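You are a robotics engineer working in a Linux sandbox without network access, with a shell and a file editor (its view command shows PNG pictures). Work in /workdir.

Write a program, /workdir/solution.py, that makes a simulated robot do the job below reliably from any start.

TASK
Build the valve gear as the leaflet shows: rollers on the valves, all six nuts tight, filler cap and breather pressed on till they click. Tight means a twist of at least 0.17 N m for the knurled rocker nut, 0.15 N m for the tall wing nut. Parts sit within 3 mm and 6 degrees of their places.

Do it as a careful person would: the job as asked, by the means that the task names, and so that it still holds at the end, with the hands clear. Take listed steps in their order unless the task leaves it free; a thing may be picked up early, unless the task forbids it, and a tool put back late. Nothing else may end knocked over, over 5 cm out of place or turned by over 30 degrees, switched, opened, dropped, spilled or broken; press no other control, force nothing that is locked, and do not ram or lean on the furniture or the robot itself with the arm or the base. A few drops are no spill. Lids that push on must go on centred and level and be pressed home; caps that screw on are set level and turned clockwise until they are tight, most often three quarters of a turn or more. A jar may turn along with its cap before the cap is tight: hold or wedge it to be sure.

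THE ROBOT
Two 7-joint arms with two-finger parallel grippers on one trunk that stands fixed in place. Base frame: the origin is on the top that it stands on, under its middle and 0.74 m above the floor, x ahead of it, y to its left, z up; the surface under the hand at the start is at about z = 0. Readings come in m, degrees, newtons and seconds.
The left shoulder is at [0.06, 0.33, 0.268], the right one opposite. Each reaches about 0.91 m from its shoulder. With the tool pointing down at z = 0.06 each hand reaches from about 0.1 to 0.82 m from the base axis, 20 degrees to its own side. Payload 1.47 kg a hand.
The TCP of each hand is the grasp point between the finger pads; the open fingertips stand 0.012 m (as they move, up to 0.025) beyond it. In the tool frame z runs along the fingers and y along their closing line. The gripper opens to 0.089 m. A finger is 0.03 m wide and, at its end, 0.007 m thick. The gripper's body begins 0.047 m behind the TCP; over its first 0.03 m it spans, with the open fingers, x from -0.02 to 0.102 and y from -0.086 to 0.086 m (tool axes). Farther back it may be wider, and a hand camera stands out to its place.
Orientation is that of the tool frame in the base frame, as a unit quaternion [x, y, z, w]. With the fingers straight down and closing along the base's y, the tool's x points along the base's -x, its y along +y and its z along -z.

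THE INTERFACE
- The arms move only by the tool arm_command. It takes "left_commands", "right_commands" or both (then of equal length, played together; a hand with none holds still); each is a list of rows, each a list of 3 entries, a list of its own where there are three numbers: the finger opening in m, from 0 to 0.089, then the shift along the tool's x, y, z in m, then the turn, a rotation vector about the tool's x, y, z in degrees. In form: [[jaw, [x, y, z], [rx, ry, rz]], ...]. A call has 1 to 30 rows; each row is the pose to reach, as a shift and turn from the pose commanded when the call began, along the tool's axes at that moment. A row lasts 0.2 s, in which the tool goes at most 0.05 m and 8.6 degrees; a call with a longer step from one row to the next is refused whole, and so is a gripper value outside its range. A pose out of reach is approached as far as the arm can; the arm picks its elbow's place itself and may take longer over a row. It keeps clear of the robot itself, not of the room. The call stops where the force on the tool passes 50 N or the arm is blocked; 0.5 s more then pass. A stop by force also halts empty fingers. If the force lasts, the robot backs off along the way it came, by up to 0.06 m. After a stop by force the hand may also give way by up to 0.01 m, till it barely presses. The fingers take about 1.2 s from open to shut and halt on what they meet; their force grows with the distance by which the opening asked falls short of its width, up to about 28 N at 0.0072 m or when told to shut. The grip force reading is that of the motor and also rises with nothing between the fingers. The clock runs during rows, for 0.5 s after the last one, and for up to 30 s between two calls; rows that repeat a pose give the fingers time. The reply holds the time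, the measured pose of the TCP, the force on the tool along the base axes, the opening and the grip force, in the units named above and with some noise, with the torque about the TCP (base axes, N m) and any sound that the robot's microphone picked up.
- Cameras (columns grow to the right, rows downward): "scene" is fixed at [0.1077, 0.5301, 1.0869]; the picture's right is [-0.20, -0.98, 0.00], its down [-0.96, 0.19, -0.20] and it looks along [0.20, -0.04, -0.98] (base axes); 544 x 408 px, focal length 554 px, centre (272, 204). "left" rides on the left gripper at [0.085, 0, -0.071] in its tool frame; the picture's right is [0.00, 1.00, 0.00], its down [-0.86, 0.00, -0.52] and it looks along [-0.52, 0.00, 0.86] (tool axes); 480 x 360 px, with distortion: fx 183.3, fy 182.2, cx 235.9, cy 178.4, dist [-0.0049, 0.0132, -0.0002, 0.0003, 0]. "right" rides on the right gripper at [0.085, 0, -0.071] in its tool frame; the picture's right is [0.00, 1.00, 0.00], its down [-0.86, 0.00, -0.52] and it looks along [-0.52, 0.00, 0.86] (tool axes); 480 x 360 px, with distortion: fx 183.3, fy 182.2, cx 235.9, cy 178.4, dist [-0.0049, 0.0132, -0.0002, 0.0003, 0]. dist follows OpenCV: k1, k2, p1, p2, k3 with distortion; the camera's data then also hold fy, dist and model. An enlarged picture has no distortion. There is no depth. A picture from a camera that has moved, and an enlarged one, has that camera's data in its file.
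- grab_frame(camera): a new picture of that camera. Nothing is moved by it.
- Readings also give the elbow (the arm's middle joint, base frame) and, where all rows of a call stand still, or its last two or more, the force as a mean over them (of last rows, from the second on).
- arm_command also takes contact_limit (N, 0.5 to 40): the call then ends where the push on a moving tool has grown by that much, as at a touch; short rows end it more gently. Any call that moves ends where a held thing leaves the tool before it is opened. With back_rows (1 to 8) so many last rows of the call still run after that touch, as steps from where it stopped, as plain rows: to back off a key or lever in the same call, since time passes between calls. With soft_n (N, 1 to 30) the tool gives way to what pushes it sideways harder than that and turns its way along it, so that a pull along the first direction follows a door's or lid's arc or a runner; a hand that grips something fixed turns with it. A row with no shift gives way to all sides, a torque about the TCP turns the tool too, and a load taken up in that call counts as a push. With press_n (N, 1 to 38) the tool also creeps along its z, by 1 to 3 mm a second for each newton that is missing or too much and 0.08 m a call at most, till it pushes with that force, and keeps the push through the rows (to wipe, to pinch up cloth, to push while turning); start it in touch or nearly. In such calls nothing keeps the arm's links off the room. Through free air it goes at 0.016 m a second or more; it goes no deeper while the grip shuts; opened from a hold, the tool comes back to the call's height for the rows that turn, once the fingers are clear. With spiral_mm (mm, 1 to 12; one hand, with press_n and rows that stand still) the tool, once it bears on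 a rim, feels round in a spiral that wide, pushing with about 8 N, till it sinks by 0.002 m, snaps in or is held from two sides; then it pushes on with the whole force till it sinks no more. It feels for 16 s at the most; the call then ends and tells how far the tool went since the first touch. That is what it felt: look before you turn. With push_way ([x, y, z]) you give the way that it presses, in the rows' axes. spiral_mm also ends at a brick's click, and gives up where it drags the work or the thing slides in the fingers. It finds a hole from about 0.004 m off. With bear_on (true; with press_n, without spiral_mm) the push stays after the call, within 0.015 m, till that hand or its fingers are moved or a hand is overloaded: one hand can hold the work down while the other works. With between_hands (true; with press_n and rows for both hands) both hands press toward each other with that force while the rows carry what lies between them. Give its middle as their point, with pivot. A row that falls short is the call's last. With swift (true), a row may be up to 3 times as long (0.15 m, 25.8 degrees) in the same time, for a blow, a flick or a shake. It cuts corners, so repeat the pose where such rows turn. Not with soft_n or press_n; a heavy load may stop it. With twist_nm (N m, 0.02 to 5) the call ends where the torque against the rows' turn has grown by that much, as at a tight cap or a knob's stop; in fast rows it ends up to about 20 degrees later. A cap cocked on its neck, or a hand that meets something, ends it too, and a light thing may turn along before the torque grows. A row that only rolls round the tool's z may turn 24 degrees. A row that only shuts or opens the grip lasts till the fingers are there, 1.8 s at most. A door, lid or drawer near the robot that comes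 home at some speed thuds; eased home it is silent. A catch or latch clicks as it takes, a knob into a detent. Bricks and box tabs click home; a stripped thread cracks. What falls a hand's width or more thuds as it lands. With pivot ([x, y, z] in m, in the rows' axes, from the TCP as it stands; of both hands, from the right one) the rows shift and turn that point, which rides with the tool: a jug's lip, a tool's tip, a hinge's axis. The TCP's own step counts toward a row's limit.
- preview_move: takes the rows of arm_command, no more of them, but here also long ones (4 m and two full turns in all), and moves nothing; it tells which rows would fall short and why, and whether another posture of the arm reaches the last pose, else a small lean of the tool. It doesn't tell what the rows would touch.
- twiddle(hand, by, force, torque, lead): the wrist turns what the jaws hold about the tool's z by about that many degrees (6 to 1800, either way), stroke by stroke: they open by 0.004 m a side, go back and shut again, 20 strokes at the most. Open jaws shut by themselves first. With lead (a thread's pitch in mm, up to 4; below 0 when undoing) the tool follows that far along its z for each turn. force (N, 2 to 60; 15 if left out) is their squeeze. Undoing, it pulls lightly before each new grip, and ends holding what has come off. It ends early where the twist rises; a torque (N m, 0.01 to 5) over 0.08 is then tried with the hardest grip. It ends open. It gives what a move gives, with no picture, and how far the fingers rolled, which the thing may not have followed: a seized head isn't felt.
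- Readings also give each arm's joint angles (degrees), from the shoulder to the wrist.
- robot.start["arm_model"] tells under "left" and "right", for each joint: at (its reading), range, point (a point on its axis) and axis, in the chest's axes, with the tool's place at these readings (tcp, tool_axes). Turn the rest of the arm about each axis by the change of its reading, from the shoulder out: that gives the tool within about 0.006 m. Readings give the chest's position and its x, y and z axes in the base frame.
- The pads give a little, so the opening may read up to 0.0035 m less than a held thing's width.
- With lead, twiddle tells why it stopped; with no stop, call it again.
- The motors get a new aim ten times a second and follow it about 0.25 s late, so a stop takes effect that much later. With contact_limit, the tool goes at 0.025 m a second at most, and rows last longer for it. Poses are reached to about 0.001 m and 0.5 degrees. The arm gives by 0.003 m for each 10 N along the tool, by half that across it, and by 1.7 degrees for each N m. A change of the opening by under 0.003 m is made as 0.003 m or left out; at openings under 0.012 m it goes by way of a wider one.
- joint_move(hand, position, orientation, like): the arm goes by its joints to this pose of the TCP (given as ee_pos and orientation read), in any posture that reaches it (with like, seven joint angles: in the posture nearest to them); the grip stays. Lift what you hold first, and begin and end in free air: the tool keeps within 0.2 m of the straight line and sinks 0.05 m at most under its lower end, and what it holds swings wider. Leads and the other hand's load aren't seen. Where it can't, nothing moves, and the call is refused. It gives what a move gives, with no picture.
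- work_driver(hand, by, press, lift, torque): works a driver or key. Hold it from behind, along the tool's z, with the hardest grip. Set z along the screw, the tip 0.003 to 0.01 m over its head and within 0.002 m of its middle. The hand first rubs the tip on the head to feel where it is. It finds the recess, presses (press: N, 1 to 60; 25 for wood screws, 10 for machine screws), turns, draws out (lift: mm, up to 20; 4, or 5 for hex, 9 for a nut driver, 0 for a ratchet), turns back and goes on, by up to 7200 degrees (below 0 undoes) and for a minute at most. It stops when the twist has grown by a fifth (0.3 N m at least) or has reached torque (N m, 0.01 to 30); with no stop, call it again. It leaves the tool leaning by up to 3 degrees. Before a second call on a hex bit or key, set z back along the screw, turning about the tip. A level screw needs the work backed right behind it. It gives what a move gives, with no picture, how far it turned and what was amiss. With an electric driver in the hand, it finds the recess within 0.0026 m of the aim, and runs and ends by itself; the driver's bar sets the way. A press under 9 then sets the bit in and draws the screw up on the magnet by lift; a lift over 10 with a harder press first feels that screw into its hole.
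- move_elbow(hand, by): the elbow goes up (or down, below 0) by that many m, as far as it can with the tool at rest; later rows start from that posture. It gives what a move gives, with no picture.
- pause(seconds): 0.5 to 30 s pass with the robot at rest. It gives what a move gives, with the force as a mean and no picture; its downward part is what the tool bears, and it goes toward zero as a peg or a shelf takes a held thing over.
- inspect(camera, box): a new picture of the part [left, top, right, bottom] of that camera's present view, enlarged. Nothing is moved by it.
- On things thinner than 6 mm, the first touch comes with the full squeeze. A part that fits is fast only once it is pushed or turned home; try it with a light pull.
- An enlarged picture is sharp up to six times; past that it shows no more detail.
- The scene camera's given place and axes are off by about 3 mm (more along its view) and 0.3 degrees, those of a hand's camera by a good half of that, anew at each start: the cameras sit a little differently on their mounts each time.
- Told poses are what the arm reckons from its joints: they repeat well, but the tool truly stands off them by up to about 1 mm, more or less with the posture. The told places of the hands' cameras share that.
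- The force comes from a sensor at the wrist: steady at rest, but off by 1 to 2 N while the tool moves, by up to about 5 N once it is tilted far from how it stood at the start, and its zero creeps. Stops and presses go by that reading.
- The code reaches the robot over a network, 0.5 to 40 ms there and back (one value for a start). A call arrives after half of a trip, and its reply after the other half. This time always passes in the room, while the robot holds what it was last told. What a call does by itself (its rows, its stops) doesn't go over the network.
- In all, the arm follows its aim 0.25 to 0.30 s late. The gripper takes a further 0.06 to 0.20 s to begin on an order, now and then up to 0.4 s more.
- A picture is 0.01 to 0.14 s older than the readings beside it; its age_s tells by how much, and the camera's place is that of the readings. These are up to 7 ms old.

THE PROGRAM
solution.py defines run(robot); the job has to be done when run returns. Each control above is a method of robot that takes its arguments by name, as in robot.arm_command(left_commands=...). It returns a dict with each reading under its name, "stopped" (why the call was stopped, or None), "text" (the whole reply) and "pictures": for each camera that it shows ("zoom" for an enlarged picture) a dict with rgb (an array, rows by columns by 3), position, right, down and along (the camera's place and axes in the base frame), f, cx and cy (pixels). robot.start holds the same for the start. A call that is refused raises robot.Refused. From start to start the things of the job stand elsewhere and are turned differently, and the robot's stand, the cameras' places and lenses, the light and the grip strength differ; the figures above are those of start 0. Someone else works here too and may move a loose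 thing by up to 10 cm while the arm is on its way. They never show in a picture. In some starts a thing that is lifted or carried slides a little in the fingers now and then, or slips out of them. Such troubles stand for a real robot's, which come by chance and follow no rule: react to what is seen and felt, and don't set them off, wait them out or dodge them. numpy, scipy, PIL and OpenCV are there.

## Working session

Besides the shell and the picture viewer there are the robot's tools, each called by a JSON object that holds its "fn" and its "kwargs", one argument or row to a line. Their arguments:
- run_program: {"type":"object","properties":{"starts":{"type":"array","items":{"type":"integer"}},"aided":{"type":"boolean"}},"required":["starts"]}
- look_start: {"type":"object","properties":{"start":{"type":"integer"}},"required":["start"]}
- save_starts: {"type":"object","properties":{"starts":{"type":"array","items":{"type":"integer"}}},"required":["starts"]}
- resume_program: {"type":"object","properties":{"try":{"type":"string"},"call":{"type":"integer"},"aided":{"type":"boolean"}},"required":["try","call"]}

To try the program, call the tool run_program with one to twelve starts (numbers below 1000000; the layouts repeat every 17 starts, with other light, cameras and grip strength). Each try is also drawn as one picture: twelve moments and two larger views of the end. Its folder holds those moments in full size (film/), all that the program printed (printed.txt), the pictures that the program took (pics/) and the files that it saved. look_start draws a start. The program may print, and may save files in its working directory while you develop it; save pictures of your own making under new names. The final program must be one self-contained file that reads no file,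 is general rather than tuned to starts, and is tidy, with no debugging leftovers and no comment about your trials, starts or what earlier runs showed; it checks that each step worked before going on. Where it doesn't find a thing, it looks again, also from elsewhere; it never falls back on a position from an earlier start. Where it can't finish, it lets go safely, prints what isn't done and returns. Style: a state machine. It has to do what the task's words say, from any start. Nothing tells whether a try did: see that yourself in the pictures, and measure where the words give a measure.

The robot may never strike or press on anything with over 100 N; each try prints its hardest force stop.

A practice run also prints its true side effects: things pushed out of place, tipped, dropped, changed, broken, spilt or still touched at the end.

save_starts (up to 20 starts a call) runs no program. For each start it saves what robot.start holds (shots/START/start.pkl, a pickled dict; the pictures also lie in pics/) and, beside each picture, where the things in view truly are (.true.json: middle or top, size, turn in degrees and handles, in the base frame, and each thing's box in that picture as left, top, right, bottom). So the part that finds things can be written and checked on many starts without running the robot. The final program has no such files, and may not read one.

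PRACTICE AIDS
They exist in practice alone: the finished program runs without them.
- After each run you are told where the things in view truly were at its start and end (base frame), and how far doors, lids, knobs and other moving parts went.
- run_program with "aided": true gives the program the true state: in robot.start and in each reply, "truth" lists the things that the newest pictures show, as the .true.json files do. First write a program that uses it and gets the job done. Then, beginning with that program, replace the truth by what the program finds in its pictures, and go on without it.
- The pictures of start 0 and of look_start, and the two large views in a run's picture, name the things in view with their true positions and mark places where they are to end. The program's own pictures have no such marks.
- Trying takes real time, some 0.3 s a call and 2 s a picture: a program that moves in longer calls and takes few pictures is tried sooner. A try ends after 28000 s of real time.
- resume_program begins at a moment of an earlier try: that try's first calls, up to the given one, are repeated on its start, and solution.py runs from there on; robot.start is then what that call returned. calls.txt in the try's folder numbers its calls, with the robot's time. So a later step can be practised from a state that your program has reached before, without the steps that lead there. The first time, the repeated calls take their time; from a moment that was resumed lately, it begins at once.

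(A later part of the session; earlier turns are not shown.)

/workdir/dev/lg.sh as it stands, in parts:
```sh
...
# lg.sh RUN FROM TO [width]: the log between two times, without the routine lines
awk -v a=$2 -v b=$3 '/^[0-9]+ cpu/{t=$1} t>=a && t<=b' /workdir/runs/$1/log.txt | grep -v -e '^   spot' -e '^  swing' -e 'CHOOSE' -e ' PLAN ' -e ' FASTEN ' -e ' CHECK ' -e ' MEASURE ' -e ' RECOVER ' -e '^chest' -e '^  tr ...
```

```bash
cd /workdir; sed -n 104,120p runs/042_start144/trace.txt | cut -c1-300; echo; n=$(grep -n "DROP" runs/042_start144/log.txt | sed -n 2p | cut -d: -f1); grep -n "DROP\|plan\|dragged\|examined pushrod\|TROUBLE\|SKIP" runs/042_start144/log.txt | sed -n 1,60p | cut -c1-190
```

```text
267.8 327 l n0 joint_move [ 56. -12. -12. 133. 174.  30. -41.] (469.0,-66.9,365.4) yaw 44.9 tilt 88.1v w0.04 F[-0.8, -1.0, -0.1] T[0.0, -0.04, 0.19] q[57, -12, -13, 133, 174, 30, -42] 
269.8 328 l n0 joint_move [ 56. -12. -12. 133. 174. -34. -41.] (330.8,96.4,193.6) yaw 88.5 tilt 24.1v w0.04 F[-0.4, -0.6, -0.6] T[0.06, -0.09, 0.04] q[57, -12, -14, 133, 173, -34, -40] 
271.0 328 l n0 joint_move [ 56. -12. -12. 133. 174. -55. -41.] (265.8,166.2,200.6) yaw 91.5 tilt 4.1v w0.04 F[0.4, -0.5, 0.0] T[0.06, 0.06, 0.0] q[57, -12, -13, 133, 173, -55, -41] 
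272.5 329 l n5  (265.9,167.6,82.2) yaw 91.5 tilt 4.0v w0.0 F[0.1, 0.0, -0.3] T[-0.01, 0.0, 0.0] q[56, 1, -14, 142, 176, -34, -43] 
275.7 331 l n13 {'contact_limit': 5} (266.1,166.4,40.5) yaw 91.5 tilt 4.0v w0.0 F[0.2, -0.3, -0.1] T[0.05, 0.03, 0.01] q[51, 8, -9, 143, 176, -26, -44] 
277.5 332 l n8 {'contact_limit': 3} (266.7,166.7,32.5) yaw 91.5 tilt 4.0v w0.0 F[-0.1, -0.2, 0.0] T[0.04, 0.0, -0.01] q[50, 9, -8, 143, 176, -25, -43] stopped in row 6 (left hand): the force on the tool changed by as much as was asked; the commanded pose now lies on the row's line, as far along as t
278.4 333 l n2  (266.7,166.4,32.5) yaw 91.5 tilt 4.0v w0.0 F[-0.6, -0.2, 2.3] T[0.02, 0.01, -0.01] q[50, 9, -8, 143, 176, -25, -44] 
281.1 335 l n30 {'contact_limit': 14} (238.9,164.0,32.2) yaw 91.4 tilt 4.6v w0.0 F[-0.5, -2.9, 2.3] T[-0.01, 0.04, -0.04] q[54, 6, -6, 148, 174, -23, -35] stopped in row 11 (left hand): the force on the tool changed by as much as was asked; the commanded pose now lies on the row's line, as far along
282.4 336 l n26 {'contact_limit': 14} (238.7,164.0,32.2) yaw 91.4 tilt 4.2v w0.0 F[-1.2, -3.6, 2.4] T[-0.02, 0.06, -0.02] q[53, 6, -6, 147, 174, -24, -36] stopped in row 4 (left hand): the force on the tool changed by as much as was asked; the commanded pose now lies on the row's line, as far along 
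283.6 337 l n12 {'contact_limit': 12} (238.7,164.0,32.4) yaw 91.0 tilt 4.2v w0.0 F[-0.6, -3.6, -0.3] T[-0.01, 0.03, 0.03] q[53, 6, -6, 147, 175, -24, -37] stopped in row 3 (left hand): the force on the tool changed by as much as was asked; the commanded pose now lies on the row's line, as far along 
284.9 340 l n6  (238.8,164.2,32.8) yaw 91.4 tilt 4.1v w0.0 F[1.2, -0.3, 0.5] T[-0.05, -0.01, -0.03] q[52, 6, -5, 147, 175, -24, -37] stops so far: 1, the hardest at 53 N | stopped in row 3 (left hand): the force on the tool passed its limit at 53 N (the readings are from after the stop); the command
286.1 340 l n0 joint_move [ 59. -16. -11. 137. 173.   9. -36.] (243.1,167.7,36.1) yaw 89.8 tilt 14.4v w0.0 F[1.9, 0.5, 0.1] T[-0.08, 0.19, -0.05] q[55, -4, -9, 157, 170, -13, -33] stops so far: 2, the hardest at 53 N | stopped (left hand): the arm was blocked (hand on something outside); the command
288.1 342 l n6  (236.0,171.9,197.0) yaw 89.8 tilt 15.6v w0.0 F[-0.1, 0.0, -0.4] T[-0.01, -0.03, 0.0] q[71, -31, -18, 148, 163, -48, -25] stops so far: 2, the hardest at 53 N
290.1 343 l n0 joint_move [ 57. -26.  -9. 145. 172.  17. -36.] (383.1,-27.8,333.4) yaw 51.7 tilt 78.4v w0.0 F[-0.6, -1.0, -0.1] T[0.03, -0.04, 0.17] q[53, -26, -6, 145, 169, 17, -33] stops so far: 2, the hardest at 53 N
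291.1 344 l n0 joint_move [ 57. -26.  -9. 145. 172.  30. -36.] (393.9,-47.7,387.5) yaw 36.0 tilt 88.8 w0.0 F[-1.3, -1.1, -0.7] T[-0.08, -0.08, 0.25] q[52, -26, -4, 145, 171, 30, -34] stops so far: 2, the hardest at 53 N
293.6 345 l n0 joint_move [ 56.  -1.  -4. 117.  81.  67. -77.] (232.6,-205.3,384.3) yaw -58.1 tilt 72.6v w0.0 F[-1.1, -0.4, -0.3] T[-0.03, -0.01, 0.08] q[51, -1, 0, 116, 81, 67, -77] stops so far: 2, the hardest at 53 N
295.8 346 l n0 joint_move [  55.   20.   -0.   93.    6.   97. -111.] (285.9,-43.7,210.3) yaw -161.9 tilt 31.2v w0.0 F[0.0, -0.1, -0.3] T[0.02, 0.04, 0.0] q[53, 20, 2, 93, 5, 97, -111] stops so far: 2, the hardest at 53 N

33:  examined pushrod [61, 64] <(326.7,11.9,4.1) yaw -4.2 tilt 0.3 m89 e0.65 t0.84> from (325.4,12.2,3.9) yaw -0.2 tilt 0.1
35:  plan seat (326.5,11.5,82.9) yaw -139.2 tilt 0.3v G (0.0,0.0,78.8) yaw -135.0 tilt 0.0v w 0.008 open 0.02 0.0 0.3
51:  examined pushrod [91, 93] <(326.9,51.1,4.1) yaw -6.2 tilt 0.1 m109 e0.70 t0.98> from (325.5,52.2,3.9) yaw -0.2 tilt 0.1
53:  plan seat (326.8,51.1,82.9) yaw 173.8 tilt 0.1v G (0.0,-0.0,78.8) yaw 180.0 tilt 0.0v w 0.008 open 0.02 0.0 0.4
70:  examined pushrod [121, 124] <(327.1,90.7,4.0) yaw 4.9 tilt 0.1 m104 e0.67 t0.98> from (325.6,92.2,4.0) yaw -0.2 tilt 0.1
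72:  plan seat (327.0,90.7,82.8) yaw 169.9 tilt 0.1v G (0.0,0.0,78.8) yaw 165.0 tilt 0.0v w 0.008 open 0.02 0.0 0.8
79:DROP way pushrod (314.4,166.4,85.3) yaw 4.9 tilt 5.8
80:TROUBLE FIT dropped on purpose
91:  examined pushrod [146, 148] <(327.6,130.5,5.0) yaw -1.2 tilt 0.4 m97 e0.63 t0.95> from (325.7,132.2,4.0) yaw -0.2 tilt 0.1
92:  examined pushrod [150, 152] <(265.7,165.5,4.1) yaw 85.8 tilt 89.8v m276 e0.71 t0.89> from (265.8,165.8,1.9) yaw -4.3 tilt 85.9
95:  plan seat (327.2,130.9,83.8) yaw 178.8 tilt 0.4v G (0.0,-0.0,78.8) yaw 180.0 tilt 0.0v w 0.008 open 0.02 0.0 0.7
112:  plan drag (318.8,162.9,36.9) yaw 179.9 tilt 23.4v [-0.024  0.    -0.   ] grasp None 5.1
116:  dragged [-23.8   0.1  -2.9] [ 0.6  0.3 -0.5] None
123:  examined pushrod [191, 193] <(328.9,155.9,3.7) yaw -95.0 tilt 89.8 m254 e0.62 t0.93> from (260.4,161.5,1.8) yaw -4.9 tilt 89.0
126:  plan drag (266.2,166.4,32.7) yaw 91.5 tilt 4.0v [-0.12  0.   -0.  ] grasp None 3.5
131:  dragged [-27.5  -2.4  -0.5] [-1.2 -3.6  2.4] stopped in row 4 (left hand): the force on the tool changed by as much as was asked; the commanded pose now lies on the row's line, as far 
149:  examined pushrod [257, 261] <(239.1,158.8,4.4) yaw 85.6 tilt 89.9v m274 e0.68 t0.92> from (308.8,154.3,0.2) yaw 175.4 tilt 87.2
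152:  plan drag (259.2,167.0,33.6) yaw 98.6 tilt 3.7v [-0.12  0.   -0.  ] grasp None 3.7
157:  dragged [-9.5 -0.5 -0.8] [1.3 0.2 3.6] stopped in row 5 (left hand): the force on the tool changed by as much as was asked; the commanded pose now lies on the row's line, as far along 
184:  examined pushrod [340, 342] <(232.4,159.6,3.4) yaw 85.7 tilt 89.7v m257 e0.61 t0.94> from (233.1,160.8,-2.7) yaw -6.9 tilt 74.8
187:  plan drag (240.9,166.3,32.5) yaw 87.3 tilt 0.1v [-0.12  0.   -0.  ] grasp None 5.1
192:  dragged [-120.3    0.9    1.5] [0.2 0.2 0.2] None
209:  examined pushrod [405, 407] <(232.4,160.0,4.0) yaw 85.6 tilt 89.8v m258 e0.65 t0.91> from (232.2,158.2,1.0) yaw -4.1 tilt 87.8
212:  plan drag (261.4,167.3,33.2) yaw 89.8 tilt 23.2v [-0.12  0.   -0.  ] grasp None 5.6
217:  dragged [-22.5   0.4  -1.5] [0.5 0.3 0.4] stopped in row 4 (left hand): the force on the tool changed by as much as was asked; the commanded pose now lies on the row's line, as far alo
225:  examined pushrod [433, 435] <(282.6,155.0,5.2) yaw -94.2 tilt 90.0v m241 e0.68 t0.87> from (281.9,154.1,-2.1) yaw 174.9 tilt 84.0
228:  plan move (208.2,160.0,25.6) yaw 175.9 tilt 0.1v G (-21.6,0.0,-4.0) yaw -7.0 tilt 90.0 w 0.008 open 0.016 2.4 13.1
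242:  examined pushrod [476, 478] <(458.1,313.4,4.1) yaw -29.4 tilt 89.8 m268 e0.70 t0.89> from (423.7,252.7,4.0) yaw -4.4 tilt 90.0
245:  plan seat (456.6,311.0,29.7) yaw -119.4 tilt 33.8v G (-25.8,0.0,2.7) yaw -180.0 tilt 56.2 w 0.008 open 0.02 4.0 4.3
252:DROP way pushrod (418.5,321.7,64.5) yaw -126.8 tilt 82.2
253:TROUBLE FIT dropped on purpose
258:  examined pushrod [497, 499] <(470.7,259.0,4.7) yaw -139.5 tilt 88.5 m-212 e0.01 t0.00> from (457.5,313.6,3.6) yaw -118.1 tilt 90.0
268:  examined pushrod [504, 506] <(455.8,358.0,3.7) yaw -85.7 tilt 90.0 m276 e0.72 t0.90> from (455.7,359.2,-2.0) yaw -174.7 tilt 85.1
270:  examined pushrod guide [510, 512] <(366.0,345.6,-0.2) yaw 167.3 tilt 0.2 m511 e0.95 t0.98> from (366.6,346.6,-1.5) yaw 166.8 tilt 2.0
274:  examined pushrod [521, 523] <(455.5,358.0,3.5) yaw -85.7 tilt 90.0v m269 e0.69 t0.91> from (385.8,352.7,3.9) yaw 4.3 tilt 89.9
277:  plan move (373.9,343.9,23.3) yaw 2.3 tilt 0.2v G (-8.0,0.0,23.2) yaw 180.0 tilt 0.0v w 0.058 open 0.079 1.8 5.1
288:SKIPPED pushrod
291:  examined pushrod guide [547, 549] <(91.4,575.0,0.9) yaw 59.3 tilt 0.3 m486 e0.90 t0.90> from (91.3,574.0,0.0) yaw -120.0 tilt 0.0
293:  plan seat (93.1,578.0,24.6) yaw 59.2 tilt 11.0v G (3.6,0.0,23.6) yaw 0.0 tilt 11.2v w 0.058 open 0.07 0.4 1.1
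310:  examined pushrod guide [574, 576] <(154.6,262.0,-0.5) yaw 102.6 tilt 0.2 m478 e0.91 t0.80> from (155.9,263.2,-1.9) yaw 102.0 tilt 3.2
313:  plan seat (157.3,250.2,23.2) yaw -77.4 tilt 0.2v G (-12.0,0.0,23.2) yaw -180.0 tilt 0.0v w 0.058 open 0.07 1.4 5.5
316:TROUBLE PICK the arm fell short by 0.172 m: stopped in row 3 (left hand): the arm was blocked (arm near the robot's body); the commanded pose is now the measured one
322:  plan seat (155.3,259.0,26.2) yaw -77.4 tilt 22.7v G (-3.0,0.0,26.2) yaw -180.0 tilt 22.5v w 0.058 open 0.07 2.3 5.6
325:TROUBLE PICK the arm fell short by 0.185 m: None
332:  plan drag (160.8,253.2,34.9) yaw -12.6 tilt 5.4v [ 0.015 -0.026 -0.   ] grasp 3.5 2.9
335:TROUBLE DRAG the arm fell short by 0.165 m: None
340:  plan drag (164.8,255.7,34.6) yaw -51.8 tilt 2.7v [ 0.015 -0.026 -0.   ] grasp 3.5 3.3
343:TROUBLE DRAG the arm fell short by 0.019 m: stopped in row 2 (left hand): the arm was blocked (arm near the robot's body); the commanded pose is now the measured one
348:  plan drag (171.7,253.5,34.3) yaw -171.1 tilt 0.6v [ 0.026 -0.015 -0.   ] grasp 3.5 3.7
351:TROUBLE DRAG the arm fell short by 0.154 m: None
358:  plan drag (161.2,254.9,34.7) yaw 98.1 tilt 3.4v [ 0.015 -0.026 -0.   ] grasp 3.6 3.5
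363:  dragged [ 14.6 -25.5  -0.2] [-0.9  1.6  6.9] None
372:  examined pushrod guide [725, 727] <(168.6,236.6,-0.0) yaw 102.5 tilt 0.1 m518 e0.94 t0.90> from (168.0,235.8,-2.1) yaw 102.4 tilt 5.0
375:  plan seat (168.6,236.5,23.3) yaw -77.5 tilt 0.1v G (0.0,0.0,23.2) yaw 180.0 tilt 0.0v w 0.058 open 0.066 1.8 4.7
378:TROUBLE PICK the arm fell short by 0.176 m: stopped in row 3 (left hand): the arm was blocked (arm near the robot's body); the commanded pose is now the measured one
383:  plan seat (168.6,236.5,23.3) yaw -77.5 tilt 0.1v G (0.0,0.0,23.2) yaw 180.0 tilt 0.0v w 0.058 open 0.066 3.8 5.3
405:  plan seat (303.7,426.6,39.6) yaw -71.6 tilt 6.3v G (-4.5,0.0,34.4) yaw -0.0 tilt 11.2v w 0.020399999999999998 open 0.032 0.6 2.6
420:  plan seat (429.4,284.4,29.0) yaw -60.7 tilt 0.1v G (0.0,0.0,29.0) yaw 0.0 tilt 0.0v w 0.020399999999999998 open 0.032 0.0 0.6
438:  plan seat (370.6,624.5,29.4) yaw -1.0 tilt 0.2v G (0.0,0.0,29.0) yaw 180.0 tilt 0.0v w 0.020399999999999998 open 0.032 0.0 0.9
458:  plan seat (327.2,494.9,40.1) yaw -0.2 tilt 0.8v G (-0.0,0.0,31.7) yaw -0.0 tilt 0.0v w 0.020399999999999998 open 0.032 0.2 1.0
```

```bash
cd /workdir; cat runs/03[3-69]_*/printed.txt runs/041_*/printed.txt | grep Setback | sed 's/[0-9]\.[0-9]*/N/g; s/row [0-9]*/row/' | cut -c1-130 | sort | uniq -c | sort -rn | head -30; grep -n "plan seat (15[0-9].[0-9],2[56]" runs/03[3-9]_start{110,127,144}/log.txt 2>/dev/null| cut -c1-170; sed -n 310,316p runs/042_start144/log.txt | cut -c1-250; sed -n 358,365p runs/042_start144/trace.txt | cut -c1-220
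```

```text
      8 Setback in IDENTIFY: no pushrod is in sight
      6 Setback in FIT: the pushrod does not go home
      6 Setback in FASTEN: the knurled nut does not get tight
      5 Setback in PICK: the arm fell short by N m: None
      4 Setback in PICK: the wing nut did not come up
      4 Setback in PICK: the knurled nut did not come up
      4 Setback in FIT: the arm fell short by N m: stopped in row (left hand): the held thing left the tool; the commanded pose is now the
      2 Setback in PICK: the pushrod guide does not show in the fingers
      2 Setback in PICK: the fingers were stopped N m short of the knurled nut
      2 Setback in PICK: the arm fell short by N m: stopped in row (left hand): the arm was blocked (arm near the robot's body); the comma
      2 Setback in FIT: the gasket has slipped
      2 Setback in FIT: the arm fell short by N m: None
      1 Setback in PICK: the wing nut is no longer where it was
      1 Setback in PICK: the rocker did not come up
      1 Setback in PICK: the pushrod guide is no longer where it was
      1 Setback in PICK: the pushrod did not come up
      1 Setback in PICK: the fingers were stopped N m short of the rocker
      1 Setback in PICK: the fingers were stopped N m short of the filler cap
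      1 Setback in PICK: the fingers were stopped N m short of the breather
      1 Setback in PICK: the fingers did not close on the rocker
      1 Setback in PICK: the arm fell short by N m: stopped in row (left hand): the held thing left the tool; the commanded pose is now th
      1 Setback in FIT: the wing nut does not go home
runs/033_start110/log.txt:131:  plan seat (156.3,250.3,23.3) yaw -77.3 tilt 0.0v G (-12.0,0.0,23.2) yaw 180.0 tilt 0.0v w 0.058 open 0.07 1.5 5.7
runs/039_start144/log.txt:133:  plan seat (157.3,250.3,23.2) yaw -77.4 tilt 0.3v G (-12.0,0.0,23.2) yaw 180.0 tilt 0.0v w 0.058 open 0.07 1.4 5.5
  examined pushrod guide [574, 576] <(154.6,262.0,-0.5) yaw 102.6 tilt 0.2 m478 e0.91 t0.80> from (155.9,263.2,-1.9) yaw 102.0 tilt 3.2
871 cpu152 PLAN 7 pushrod guide
  preview (157.3,250.2,23.2) yaw -77.4 tilt 0.2v left hand would fall short: row 1 (row 1: joint 2, 4 at its end (1 is at the shoulder); short by 0.023 m and 31.0 degrees; another posture of the arm reaches the last pose)
  plan seat (157.3,250.2,23.2) yaw -77.4 tilt 0.2v G (-12.0,0.0,23.2) yaw -180.0 tilt 0.0v w 0.058 open 0.07 1.4 5.5
871 cpu153 PICK 7 pushrod guide
  swing (208.4,251.4,129.5) yaw 87.2 tilt 28.1v [ 10. -36.  -4. 166.  14.  75.  85.] -> (157.3,250.2,68.2) yaw -77.4 tilt 0.2v [  -4.  -46.   19.  145. -166.  -79.  109.] 2
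TROUBLE PICK the arm fell short by 0.172 m: stopped in row 3 (left hand): the arm was blocked (arm near the robot's body); the commanded pose is now the measured one
881.2 929 l n0 joint_move [  -4.  -46.   19.  145. -166.   30.  109.] (489.3,210.0,524.8) yaw -103.3 tilt 71.0 w0.04 F[-0.5, -0.7, 0.5] T[-0.02, 0.06, 0.08] q[1, -45, 15, 146, -165, 31, 104] stops so far: 2, the hardest 
883.4 930 l n0 joint_move [  -4.  -46.   19.  145. -166.  -34.  109.] (354.5,226.8,288.5) yaw -82.8 tilt 45.2v w0.04 F[0.3, -0.5, 0.7] T[0.05, 0.08, 0.04] q[-8, -47, 20, 146, -161, -34, 103] stops so far: 2, the hardest 
refused [  -4.  -46.   19.  145. -166.  -79.  109.] (157.3,250.2,270.0) yaw -77.4 tilt 0.2v joint_move was refused: it found no way there; nothing moved
884.9 931 l n0 joint_move [  -4.  -46.   19.  145. -166.  -70.  109.] (196.5,245.5,261.0) yaw -77.6 tilt 9.4v w0.04 F[0.6, 0.3, 0.6] T[-0.07, 0.1, -0.02] q[-8, -47, 20, 146, -165, -70, 107] stops so far: 2, the hardest a
refused [  -4.  -46.   19.  145. -166.  -79.  109.] (157.3,250.2,270.0) yaw -77.4 tilt 0.2v joint_move was refused: it found no way there; nothing moved
886.2 931 l n4  (157.5,250.4,270.4) yaw -77.4 tilt 0.5v w0.04 F[0.7, 0.2, 0.3] T[-0.04, 0.09, 0.0] q[-3, -45, 19, 145, -167, -79, 110] stops so far: 2, the hardest at 53 N
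887.8 932 l n8  (158.0,249.7,240.1) yaw -77.4 tilt 0.4v w0.07 F[0.3, 0.0, 0.5] T[-0.02, 0.03, 0.0] q[19, -40, 10, 149, -173, -72, 127] stops so far: 3, the hardest at 53 N | stopped in row 3 (left hand): the arm was bloc
889.2 934 l n7  (157.3,252.0,208.1) yaw -77.3 tilt 5.6v w0.07 F[0.4, 0.0, 0.3] T[-0.02, 0.05, 0.0] q[22, -35, 14, 152, -175, -67, 134] stops so far: 3, the hardest at 53 N
```

```bash
cd /workdir; grep -n "DROP\|plan\|dragged\|examined pushrod\|TROUBLE\|SKIP\|view failed\|on head" runs/042_start146/log.txt | sed -n 10,50p | cut -c1-200; echo; grep -n "DROP\|pushrod <\|TROUBLE\|SKIP\|view failed\|on head\|impossible" runs/042_start139/log.txt | sed -n 1,45p | cut -c1-200
```

```text
113:  examined pushrod [216, 218] <(327.6,468.5,53.4) yaw 5.5 tilt 89.9v m296 e0.69 t1.00> from (332.3,400.7,54.0) yaw 91.1 tilt 85.0
120:  plan drag (330.9,443.0,81.4) yaw 109.3 tilt 0.1v [ 0.039  0.068 -0.   ] grasp 5.8 -0.5
124:  dragged [39.6 67.1 -1.6] [-0.1 -0.2 -0.3] None
133:  examined pushrod [237, 239] <(325.7,331.3,4.6) yaw 5.9 tilt 0.1 m112 e0.73 t0.94> from (325.1,331.4,4.1) yaw -0.0 tilt 0.1
135:  plan seat (325.7,331.1,83.4) yaw 80.9 tilt 0.1v G (0.0,0.0,78.8) yaw 75.0 tilt 0.0v w 0.008 open 0.02 0.0 0.7
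151:  examined pushrod [263, 265] <(423.1,488.8,9.0) yaw -118.8 tilt 85.4v m230 e0.60 t0.88> from (424.1,486.6,2.4) yaw 146.0 tilt 84.0
157:  plan move (378.6,514.1,26.7) yaw -29.7 tilt 4.6v G (-21.5,0.0,20.4) yaw -10.9 tilt 90.0v w 0.008 open 0.016 2.4 11.0
165:TROUBLE LAY_DOWN the arm fell short by 0.002 m: stopped (left hand): the held thing left the tool; the commanded pose is now the measured one
182:TROUBLE IDENTIFY the camera cannot be brought there
196:  on head 373 pushrod
199:  examined pushrod [375, 377] <(325.8,211.5,4.2) yaw -2.1 tilt 0.1 m19 e0.13 t1.00> from (325.1,211.4,4.1) yaw -0.0 tilt 0.1
203:  examined pushrod [379, 381] <(325.2,251.6,4.2) yaw -1.6 tilt 0.0 m19 e0.13 t1.00> from (325.1,251.4,4.1) yaw -0.0 tilt 0.1
207:  examined pushrod [384, 386] <(325.3,291.4,4.0) yaw 0.8 tilt 0.0 m18 e0.12 t1.00> from (325.1,291.4,4.1) yaw -0.0 tilt 0.1
211:  examined pushrod [388, 390] <(325.1,331.2,4.6) yaw -1.5 tilt 0.1 m21 e0.13 t1.00> from (325.1,331.4,4.1) yaw -0.0 tilt 0.1
215:  examined pushrod [392, 394] <(314.3,552.2,2.2) yaw -1.0 tilt 0.0 m10 e0.14 t0.98> from (314.1,552.4,14.1) yaw -0.0 tilt 0.1
220:TROUBLE IDENTIFY the camera cannot be brought there
234:  on head 440 pushrod
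237:  examined pushrod [442, 445] <(325.3,212.1,-5.5) yaw 0.4 tilt 0.0 m15 e0.12 t1.00> from (325.1,211.4,4.1) yaw -0.0 tilt 0.1
241:  examined pushrod [447, 449] <(325.4,251.2,4.1) yaw -2.7 tilt 0.1 m20 e0.13 t1.00> from (325.1,251.4,4.1) yaw -0.0 tilt 0.1
245:  examined pushrod [451, 453] <(325.7,290.9,3.9) yaw 1.4 tilt 0.0 m19 e0.13 t1.00> from (325.1,291.4,4.1) yaw -0.0 tilt 0.1
249:  examined pushrod [455, 457] <(325.4,331.2,4.1) yaw 0.6 tilt 0.0 m24 e0.16 t1.00> from (325.1,331.4,4.1) yaw -0.0 tilt 0.1
253:  examined pushrod [459, 462] <(314.9,552.4,7.1) yaw -1.0 tilt 0.0 m8 e0.12 t0.98> from (314.1,552.4,14.1) yaw -0.0 tilt 0.1
258:TROUBLE IDENTIFY the camera cannot be brought there
271:  on head 508 pushrod
274:  examined pushrod [510, 513] <(325.4,211.3,4.3) yaw -0.6 tilt 0.3 m21 e0.14 t1.00> from (325.1,211.4,4.1) yaw -0.0 tilt 0.1
278:  examined pushrod [515, 517] <(325.1,250.4,1.0) yaw -0.9 tilt 0.1 m18 e0.13 t1.00> from (325.1,251.4,4.1) yaw -0.0 tilt 0.1
282:  examined pushrod [519, 521] <(325.4,291.3,4.5) yaw -0.5 tilt 0.1 m17 e0.12 t1.00> from (325.1,291.4,4.1) yaw -0.0 tilt 0.1
286:  examined pushrod [523, 525] <(325.3,331.0,4.3) yaw 3.3 tilt 0.0 m22 e0.15 t1.00> from (325.1,331.4,4.1) yaw -0.0 tilt 0.1
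291:  examined pushrod [527, 531] <(315.4,552.3,3.7) yaw 2.0 tilt 0.0 m10 e0.13 t0.98> from (314.1,552.4,14.1) yaw -0.0 tilt 0.1
295:TROUBLE IDENTIFY the camera cannot be brought there
310:  on head 581 pushrod
313:  examined pushrod [583, 585] <(325.8,211.7,4.5) yaw 2.8 tilt 0.1 m21 e0.13 t1.00> from (325.1,211.4,4.1) yaw -0.0 tilt 0.1
317:  examined pushrod [587, 590] <(325.3,251.3,4.6) yaw -0.3 tilt 0.0 m18 e0.12 t1.00> from (325.1,251.4,4.1) yaw -0.0 tilt 0.1
321:  examined pushrod [592, 594] <(325.0,291.8,4.0) yaw 0.1 tilt 0.1 m18 e0.12 t1.00> from (325.1,291.4,4.1) yaw -0.0 tilt 0.1
325:  examined pushrod [596, 598] <(325.3,331.0,3.9) yaw 0.1 tilt 0.1 m20 e0.14 t1.00> from (325.1,331.4,4.1) yaw -0.0 tilt 0.1
329:  examined pushrod [600, 602] <(313.4,552.6,3.5) yaw -2.1 tilt 0.1 m12 e0.15 t0.98> from (314.1,552.4,14.1) yaw -0.0 tilt 0.1
333:TROUBLE IDENTIFY the camera cannot be brought there
349:  on head 642 pushrod
352:  examined pushrod [644, 646] <(325.2,211.3,4.3) yaw -0.7 tilt 0.1 m21 e0.14 t1.00> from (325.1,211.4,4.1) yaw -0.0 tilt 0.1
356:  examined pushrod [648, 651] <(325.3,251.1,4.3) yaw -1.3 tilt 0.1 m19 e0.13 t1.00> from (325.1,251.4,4.1) yaw -0.0 tilt 0.1
360:  examined pushrod [653, 655] <(324.8,291.0,3.9) yaw 0.8 tilt 0.1 m19 e0.13 t1.00> from (325.1,291.4,4.1) yaw -0.0 tilt 0.1

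69:DROP way pushrod (316.1,349.9,119.5) yaw 4.7 tilt 6.6
70:TROUBLE FIT dropped on purpose
77:   recognised [126] 42 pushrod <(285.6,333.5,29.7) yaw -97.5 tilt 90.0 m145 e0.69 t0.97> shrod:145 guide:13 ocker:-18 d nut:43 ather:45 r cap:-42
120:  on head 218 pushrod
128:   recognised [225, 227] 50 pushrod <(347.4,224.9,22.2) yaw 179.9 tilt 90.0v m120 e0.22 t0.99> d nut:51 ather:80 shrod:120
177:   recognised [297] 43 pushrod <(286.5,665.7,21.4) yaw -69.4 tilt 76.1v m58 e0.21 t0.97> shrod:58 ocker:2 d nut:37
201:  on head 359 pushrod
205:   recognised [361, 363] 50 pushrod <(281.9,197.6,22.4) yaw 90.1 tilt 89.8v m125 e0.23 t1.00> ather:97 shrod:125 d nut:87 ocker:-3
213:   recognised [369, 372] 50 pushrod <(347.2,247.3,22.8) yaw 179.8 tilt 89.9v m109 e0.22 t0.99> shrod:109 ather:97 d nut:91
224:TROUBLE IDENTIFY no pushrod is in sight
238:  on head 416 pushrod
246:   recognised [422, 424] 50 pushrod <(347.6,265.6,21.2) yaw -0.1 tilt 89.8 m130 e0.33 t1.00> shrod:130 ather:85 d nut:66
250:   recognised [426, 428] 50 pushrod <(326.4,339.5,21.0) yaw -3.0 tilt 88.2v m95 e0.05 t1.00> ather:90 d nut:55 shrod:95
254:   recognised [430, 432] 50 pushrod <(333.9,343.7,25.6) yaw -90.0 tilt 89.9v m103 e0.19 t0.99> shrod:103 d nut:66 ather:95
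263:   recognised [441, 443] 50 pushrod <(293.5,641.2,3.6) yaw -90.1 tilt 89.9 m120 e0.26 t0.99> shrod:120 ather:101 d nut:78
307:TROUBLE IDENTIFY no pushrod is in sight
313:   recognised [515] 38 pushrod <(283.9,332.9,25.6) yaw -97.0 tilt 89.8 m97 e0.60 t0.94> ather:24 d nut:49 shrod:97
318:  on head 540 pushrod
322:   recognised [542, 544] 50 pushrod <(352.4,197.3,23.5) yaw -90.0 tilt 90.0 m99 e0.19 t0.98> shrod:99 d nut:94 ather:87
341:TROUBLE IDENTIFY no pushrod is in sight
352:  on head 591 pushrod
360:   recognised [597, 599] 50 pushrod <(347.5,264.0,21.3) yaw -0.3 tilt 89.0 m118 e0.26 t1.00> ather:109 d nut:93 shrod:118 guide:32
368:   recognised [605, 607] 50 pushrod <(281.6,345.5,26.1) yaw 89.9 tilt 89.9v m93 e0.17 t0.96> ather:91 shrod:93 d nut:75
379:TROUBLE IDENTIFY no pushrod is in sight
389:  on head 650 pushrod
393:   recognised [652, 654] 50 pushrod <(282.4,197.6,22.8) yaw 89.9 tilt 89.9 m119 e0.22 t0.99> shrod:119 d nut:82 ather:87 ocker:-27
412:TROUBLE IDENTIFY no pushrod is in sight
422:  on head 698 pushrod
427:   recognised [700, 704] 50 pushrod <(351.8,197.3,21.6) yaw -90.0 tilt 89.1v m131 e0.27 t1.00> shrod:131 ather:96 d nut:69 ocker:14
431:   recognised [706, 708] 50 pushrod <(340.5,231.9,22.6) yaw -161.7 tilt 86.8v m88 e0.03 t1.00> d nut:44 ather:84 shrod:88
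435:   recognised [710, 712] 50 pushrod <(347.6,313.4,22.8) yaw -0.2 tilt 89.9 m105 e0.21 t0.99> shrod:105 d nut:81 ather:87
439:   recognised [715, 717] 50 pushrod <(262.1,345.1,23.1) yaw 90.1 tilt 89.1 m103 e0.18 t1.00> shrod:103 d nut:66 ather:95
450:TROUBLE IDENTIFY no pushrod is in sight
452:SKIPPED pushrod
481:DROP way pushrod guide (329.2,526.7,145.2) yaw 112.3 tilt 2.7
482:TROUBLE FIT dropped on purpose
488:   recognised [765, 767] 50 pushrod <(274.0,545.1,53.6) yaw 0.9 tilt 90.0v m44 e0.04 t1.00> shrod:44
502:   recognised [804, 806] 50 pushrod <(227.9,734.6,0.6) yaw 0.7 tilt 87.0 m119 e0.31 t0.99> shrod:119 ather:103 d nut:51 guide:57
509:   recognised [819] 37 pushrod <(215.9,342.7,26.8) yaw 81.9 tilt 88.9v m120 e0.73 t0.98> shrod:120 guide:64 ocker:-15 d nut:14 ather:70 r cap:-86
516:  on head 846 pushrod
520:   recognised [848, 850] 50 pushrod <(352.2,197.5,19.9) yaw -90.2 tilt 86.8 m118 e0.21 t1.00> shrod:118 d nut:65 ather:102
524:   recognised [852, 854] 50 pushrod <(348.1,294.5,22.7) yaw -0.0 tilt 90.0v m116 e0.21 t0.99> ather:97 shrod:116 d nut:59
532:   recognised [860, 862] 50 pushrod <(331.8,344.8,22.0) yaw -90.0 tilt 89.5 m117 e0.21 t1.00> shrod:117 d nut:89 ather:91 ocker:-78
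597:   recognised [970, 972] 50 pushrod <(399.5,566.7,4.6) yaw 179.9 tilt 89.8 m90 e0.26 t0.97> shrod:90 d nut:47 ocker:-115 guide:-35
611:  on head 1011 pushrod
```

```bash
cd /workdir; wc -l dev/src/*.py; cat dev/src/45_bench.py
```

```text
   104 dev/src/10_math.py
    39 dev/src/15_dbg.py
   231 dev/src/20_shapes.py
   201 dev/src/30_tables.py
   269 dev/src/40_vision.py
   181 dev/src/45_bench.py
   270 dev/src/47_search.py
   156 dev/src/50_arm.py
   271 dev/src/55_moves.py
   341 dev/src/60_plan.py
   651 dev/src/70_job.py
  2714 total


# ---------------------------------------------------------------- what is known to be on the bench

@dataclass(eq=False)
class Part:
    kind: Kind
    T: np.ndarray
    clarity: float = 1.5  # how plainly it last showed
    measured: bool = False
    is_fast: bool = False  # screwed tight or clicked on
    fitted: bool = False
    setbacks: int = 0
    moves: int = 0  # how often it was laid down on the way to its seat

    @property
    def shape(self):
        return self.kind.shape

    @property
    def centre(self):
        return carry(self.T, self.shape.centre)

    @property
    def is_sure(self):
        return self.clarity > 1

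    @property
    def stands(self):
        """Whether it is a long part that stands on end, as in its hole or on its peg."""
        return bool(self.kind.homes) and tilt_of(self.T) < 25


class Bench:
    """The station's pose, the parts found so far and the robot's own fixed pieces."""

    def __init__(self, feet):
        self.feet, self.station, self.parts = feet, None, []
        self.leaflet = None  # its pose in the station's frame
        self.mirages = []  # places at which a close look showed nothing
        self.failed_tools = []  # tool poses at which taking a part or laying it down has failed
        base = [drum(0, 0, 126, (0, 12), "steel"), drum(0, 0, 96, (12, 300), "steel"),
                block((-108, -40), (-30, 30), (0, 45), "steel")]
        mast = [drum(0, 0, 90, (0, 55), "steel"), block((-60, 78), (-27, 27), (55, 105), "black"),
                drum(0, 0, 45, (105, 600), "black")]
        self.robot = Shape(mast + [moved(pose(foot), solid) for foot in feet for solid in base], step=6)

    def bodies(self, *but):
        """The shapes and poses of all things but some parts or fixed shapes."""
        fixed = [(self.robot, pose())]
        if self.station is not None:
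            fixed += [(shape, self.station) for shape in (HEAD, HOLDER, TRAY, RACK, NEIGHBOURS) if shape not in but]
            fixed += [(LEAFLET, self.station @ self.leaflet)]
        return fixed + [(part.shape, part.T) for part in self.parts if part not in but]

    def solids(self, *but):
        return sum((shape.solids.at(T) for shape, T in self.bodies(*but)), Solids.of([]))

    def loose(self, kind=None):
        return [part for part in self.parts if not part.fitted and kind in (None, part.kind)]

    def neighbours(self, part, within):
        """The loose parts that come so near to a part, the nearest first."""
        solids = part.shape.solids.at(part.T)
        gaps = {other: solids.distance(carry(other.T, other.shape.cloud[::5])).min() for other in self.loose()}
        return sorted((other for other in gaps if other is not part and gaps[other] < within), key=gaps.get)

    def unsure(self):
        return [part for part in self.parts if not part.is_sure]

    def surplus(self, kind):
        return sum(part.kind is kind and part.is_sure for part in self.parts) - len(kind.seats)

    def missing(self):
        return [kind for kind in LEAFLET_ORDER if self.surplus(kind) < 0]

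    def is_known(self, guess):
        return any(span(guess.centre, part.centre) < 0.01 for part in self.parts if part.is_sure)

    def note(self, part):
        """Takes a part into the list, in place of less plain guesses at the same thing; tells whether it did."""
        rivals = [other for other in self.loose() if span(other.centre[:2], part.centre[:2]) < (
            0.012 if other.is_sure and part.is_sure else 0.025)]
        if (part.clarity < 0.6 or any(other.is_sure or other.clarity > part.clarity for other in rivals)
                or part.clarity < 1.4 and any(span(place[:2], part.centre[:2]) < 0.02 for place in self.mirages)):
            return False
        self.parts = [other for other in self.parts if other not in rivals] + [part]
        return True

    def forget(self, part):
        self.parts.remove(part)
        self.mirages.append(part.centre)

    def within(self, points, margin=0.0):
        """Which points lie over this station's share of the bench, grown by a margin."""
        xy = carry(inverse(self.station), points)[..., :2]
        return ((xy + margin > BENCH_TOP[0]) & (xy - margin < BENCH_TOP[1])).all(-1)

    def covers(self, points):
        """Which points lie where a part can be: over the bench, but not behind the leaflet or in the robot."""
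        behind, along, _ = carry(inverse(self.station @ self.leaflet), points).T
        return (self.within(points, 0.015) & ((behind < -0.002) | (np.abs(along) > 0.222))
                & (self.robot.solids.distance(points) > 0.004))

    def floor(self, point):
        """The height of the bench, or of the plate on it, under a point."""
        plates = Solids.of([HEAD.list[0], HEAD.list[2], HOLDER.list[0], *TRAY.list[:5], *RACK.list[:3]]).at(self.station)
        under = (np.abs(plates.local(point[None]))[:, 0, :2] < plates.half[:, :2]).all(1)
        return max((plates.frames[:, 2, 3] + plates.half[:, 2])[under], default=0.0)

    def levelled(self, shape, T):
        """The pose nearest to T in which the shape lies squarely on the floor under it."""
        up = max(np.vstack([T[:3, :3].T, -T[:3, :3].T]), key=lambda axis: axis[2])
        T = centred(shape, swung(up, Z) @ pose(axes=T[:3, :3]), carry(T, shape.centre))
        return shift(z=self.floor(carry(T, shape.centre)) - carry(T, shape.cloud)[:, 2].min()) @ T

    def resting(self, shape, turned, picture, pixel):
        """The pose of a shape, turned so, whose centre a pixel shows if it lies on the floor."""
        height = shape.height(turned)
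        floor = self.floor(picture.on_level(pixel, height + 0.01))
        return centred(shape, turned, picture.on_level(pixel, height + floor * (floor < 0.03)))

    def can_lie(self, part):
        """Whether a part in this pose would be on a stand or on the bench, and neither hang in the air nor be sunk."""
        stands = self.station @ np.array(part.kind.homes + part.kind.seats)
        if part.stands and (np.abs(part.T - stands)[:, :3, 3] < (0.005, 0.005, 0.03)).all(1).any():
            return True
        cloud, fixed = carry(part.T, part.shape.cloud), (STATION.solids + RACK.solids).at(self.station)
        depth = -np.percentile(np.minimum(fixed.distance(cloud), cloud[:, 2]), 5)
        if part.kind.homes and fixed.distance(part.centre[None])[0] < MM:
            return False
        fall = -Relief(self.solids(part)).rise(part.T[None], columns(part.shape.cloud), 2)[0]
        return depth < 6 * MM and fall < 5 * MM and self.covers(part.centre[None])[0]

    def obstacles(self, *but):
        return Obstacles([carry(T, shape.cloud) for shape, T in self.bodies(*but)])


class Obstacles:
    """Points on the surfaces of things, to measure gaps against."""

    def __init__(self, clouds):
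        self.clouds = [(cloud, cloud.min(0), cloud.max(0)) for cloud in clouds]

    def gap(self, solids, most=0.02):
        """The gap between the solids and the nearest thing, the bench top included, up to most."""
        extent = (np.abs(solids.frames[:, :3, :3]) * solids.half[:, None]).sum(2)
        low, high = solids.frames[:, :3, 3] - extent, solids.frames[:, :3, 3] + extent
        gap = min(most, low[:, 2].min())
        for cloud, cloud_low, cloud_high in self.clouds:
            close = ((low - most < cloud_high) & (high + most > cloud_low)).all(1)
            if close.any():
                inside = ((cloud > low[close].min(0) - most) & (cloud < high[close].max(0) + most)).all(1)
                if inside.any():
                    gap = min(gap, solids[close].distances(cloud[inside]).min())
        return gap


class Relief:
    """The bench as seen from above: the height of the highest thing on each square millimetre."""
    CORNER = np.array([-0.4, -0.7, 0])

    def __init__(self, solids):
        self.heights, self.grown = np.zeros((1800, 1300), np.float32), {}
        for hull in sorted(solids.hulls(), key=lambda hull: hull[:, 2].max()):
            pixels = np.round((hull - self.CORNER)[:, :2] / MM).astype(np.int32)
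            cv2.fillConvexPoly(self.heights, cv2.convexHull(pixels), float(hull[:, 2].max()))

    def usual_height(self, points):
        return float(np.median(sample(self.heights, (points - self.CORNER)[None, :, :2] / MM)))

    def rise(self, tools, points, leeway):
        """How far each tool pose has to rise for its points to be above all things, grown by leeway (mm)."""
        if leeway not in self.grown:
            disc = cv2.getStructuringElement(cv2.MORPH_ELLIPSE, (2 * abs(leeway) + 1,) * 2)
            self.grown[leeway] = (cv2.dilate if leeway > 0 else cv2.erode)(self.heights, disc)
        rows, rises = (pose(-self.CORNER) @ tools).astype(np.float32), [np.zeros(0)]
        for i in range(0, len(rows), 200):
            x, y, z = (rows[i:i + 200, k] @ points for k in range(3))
            rises.append((cv2.remap(self.grown[leeway], x / MM, y / MM, cv2.INTER_NEAREST) - z).max(1))
        return np.concatenate(rises)
```

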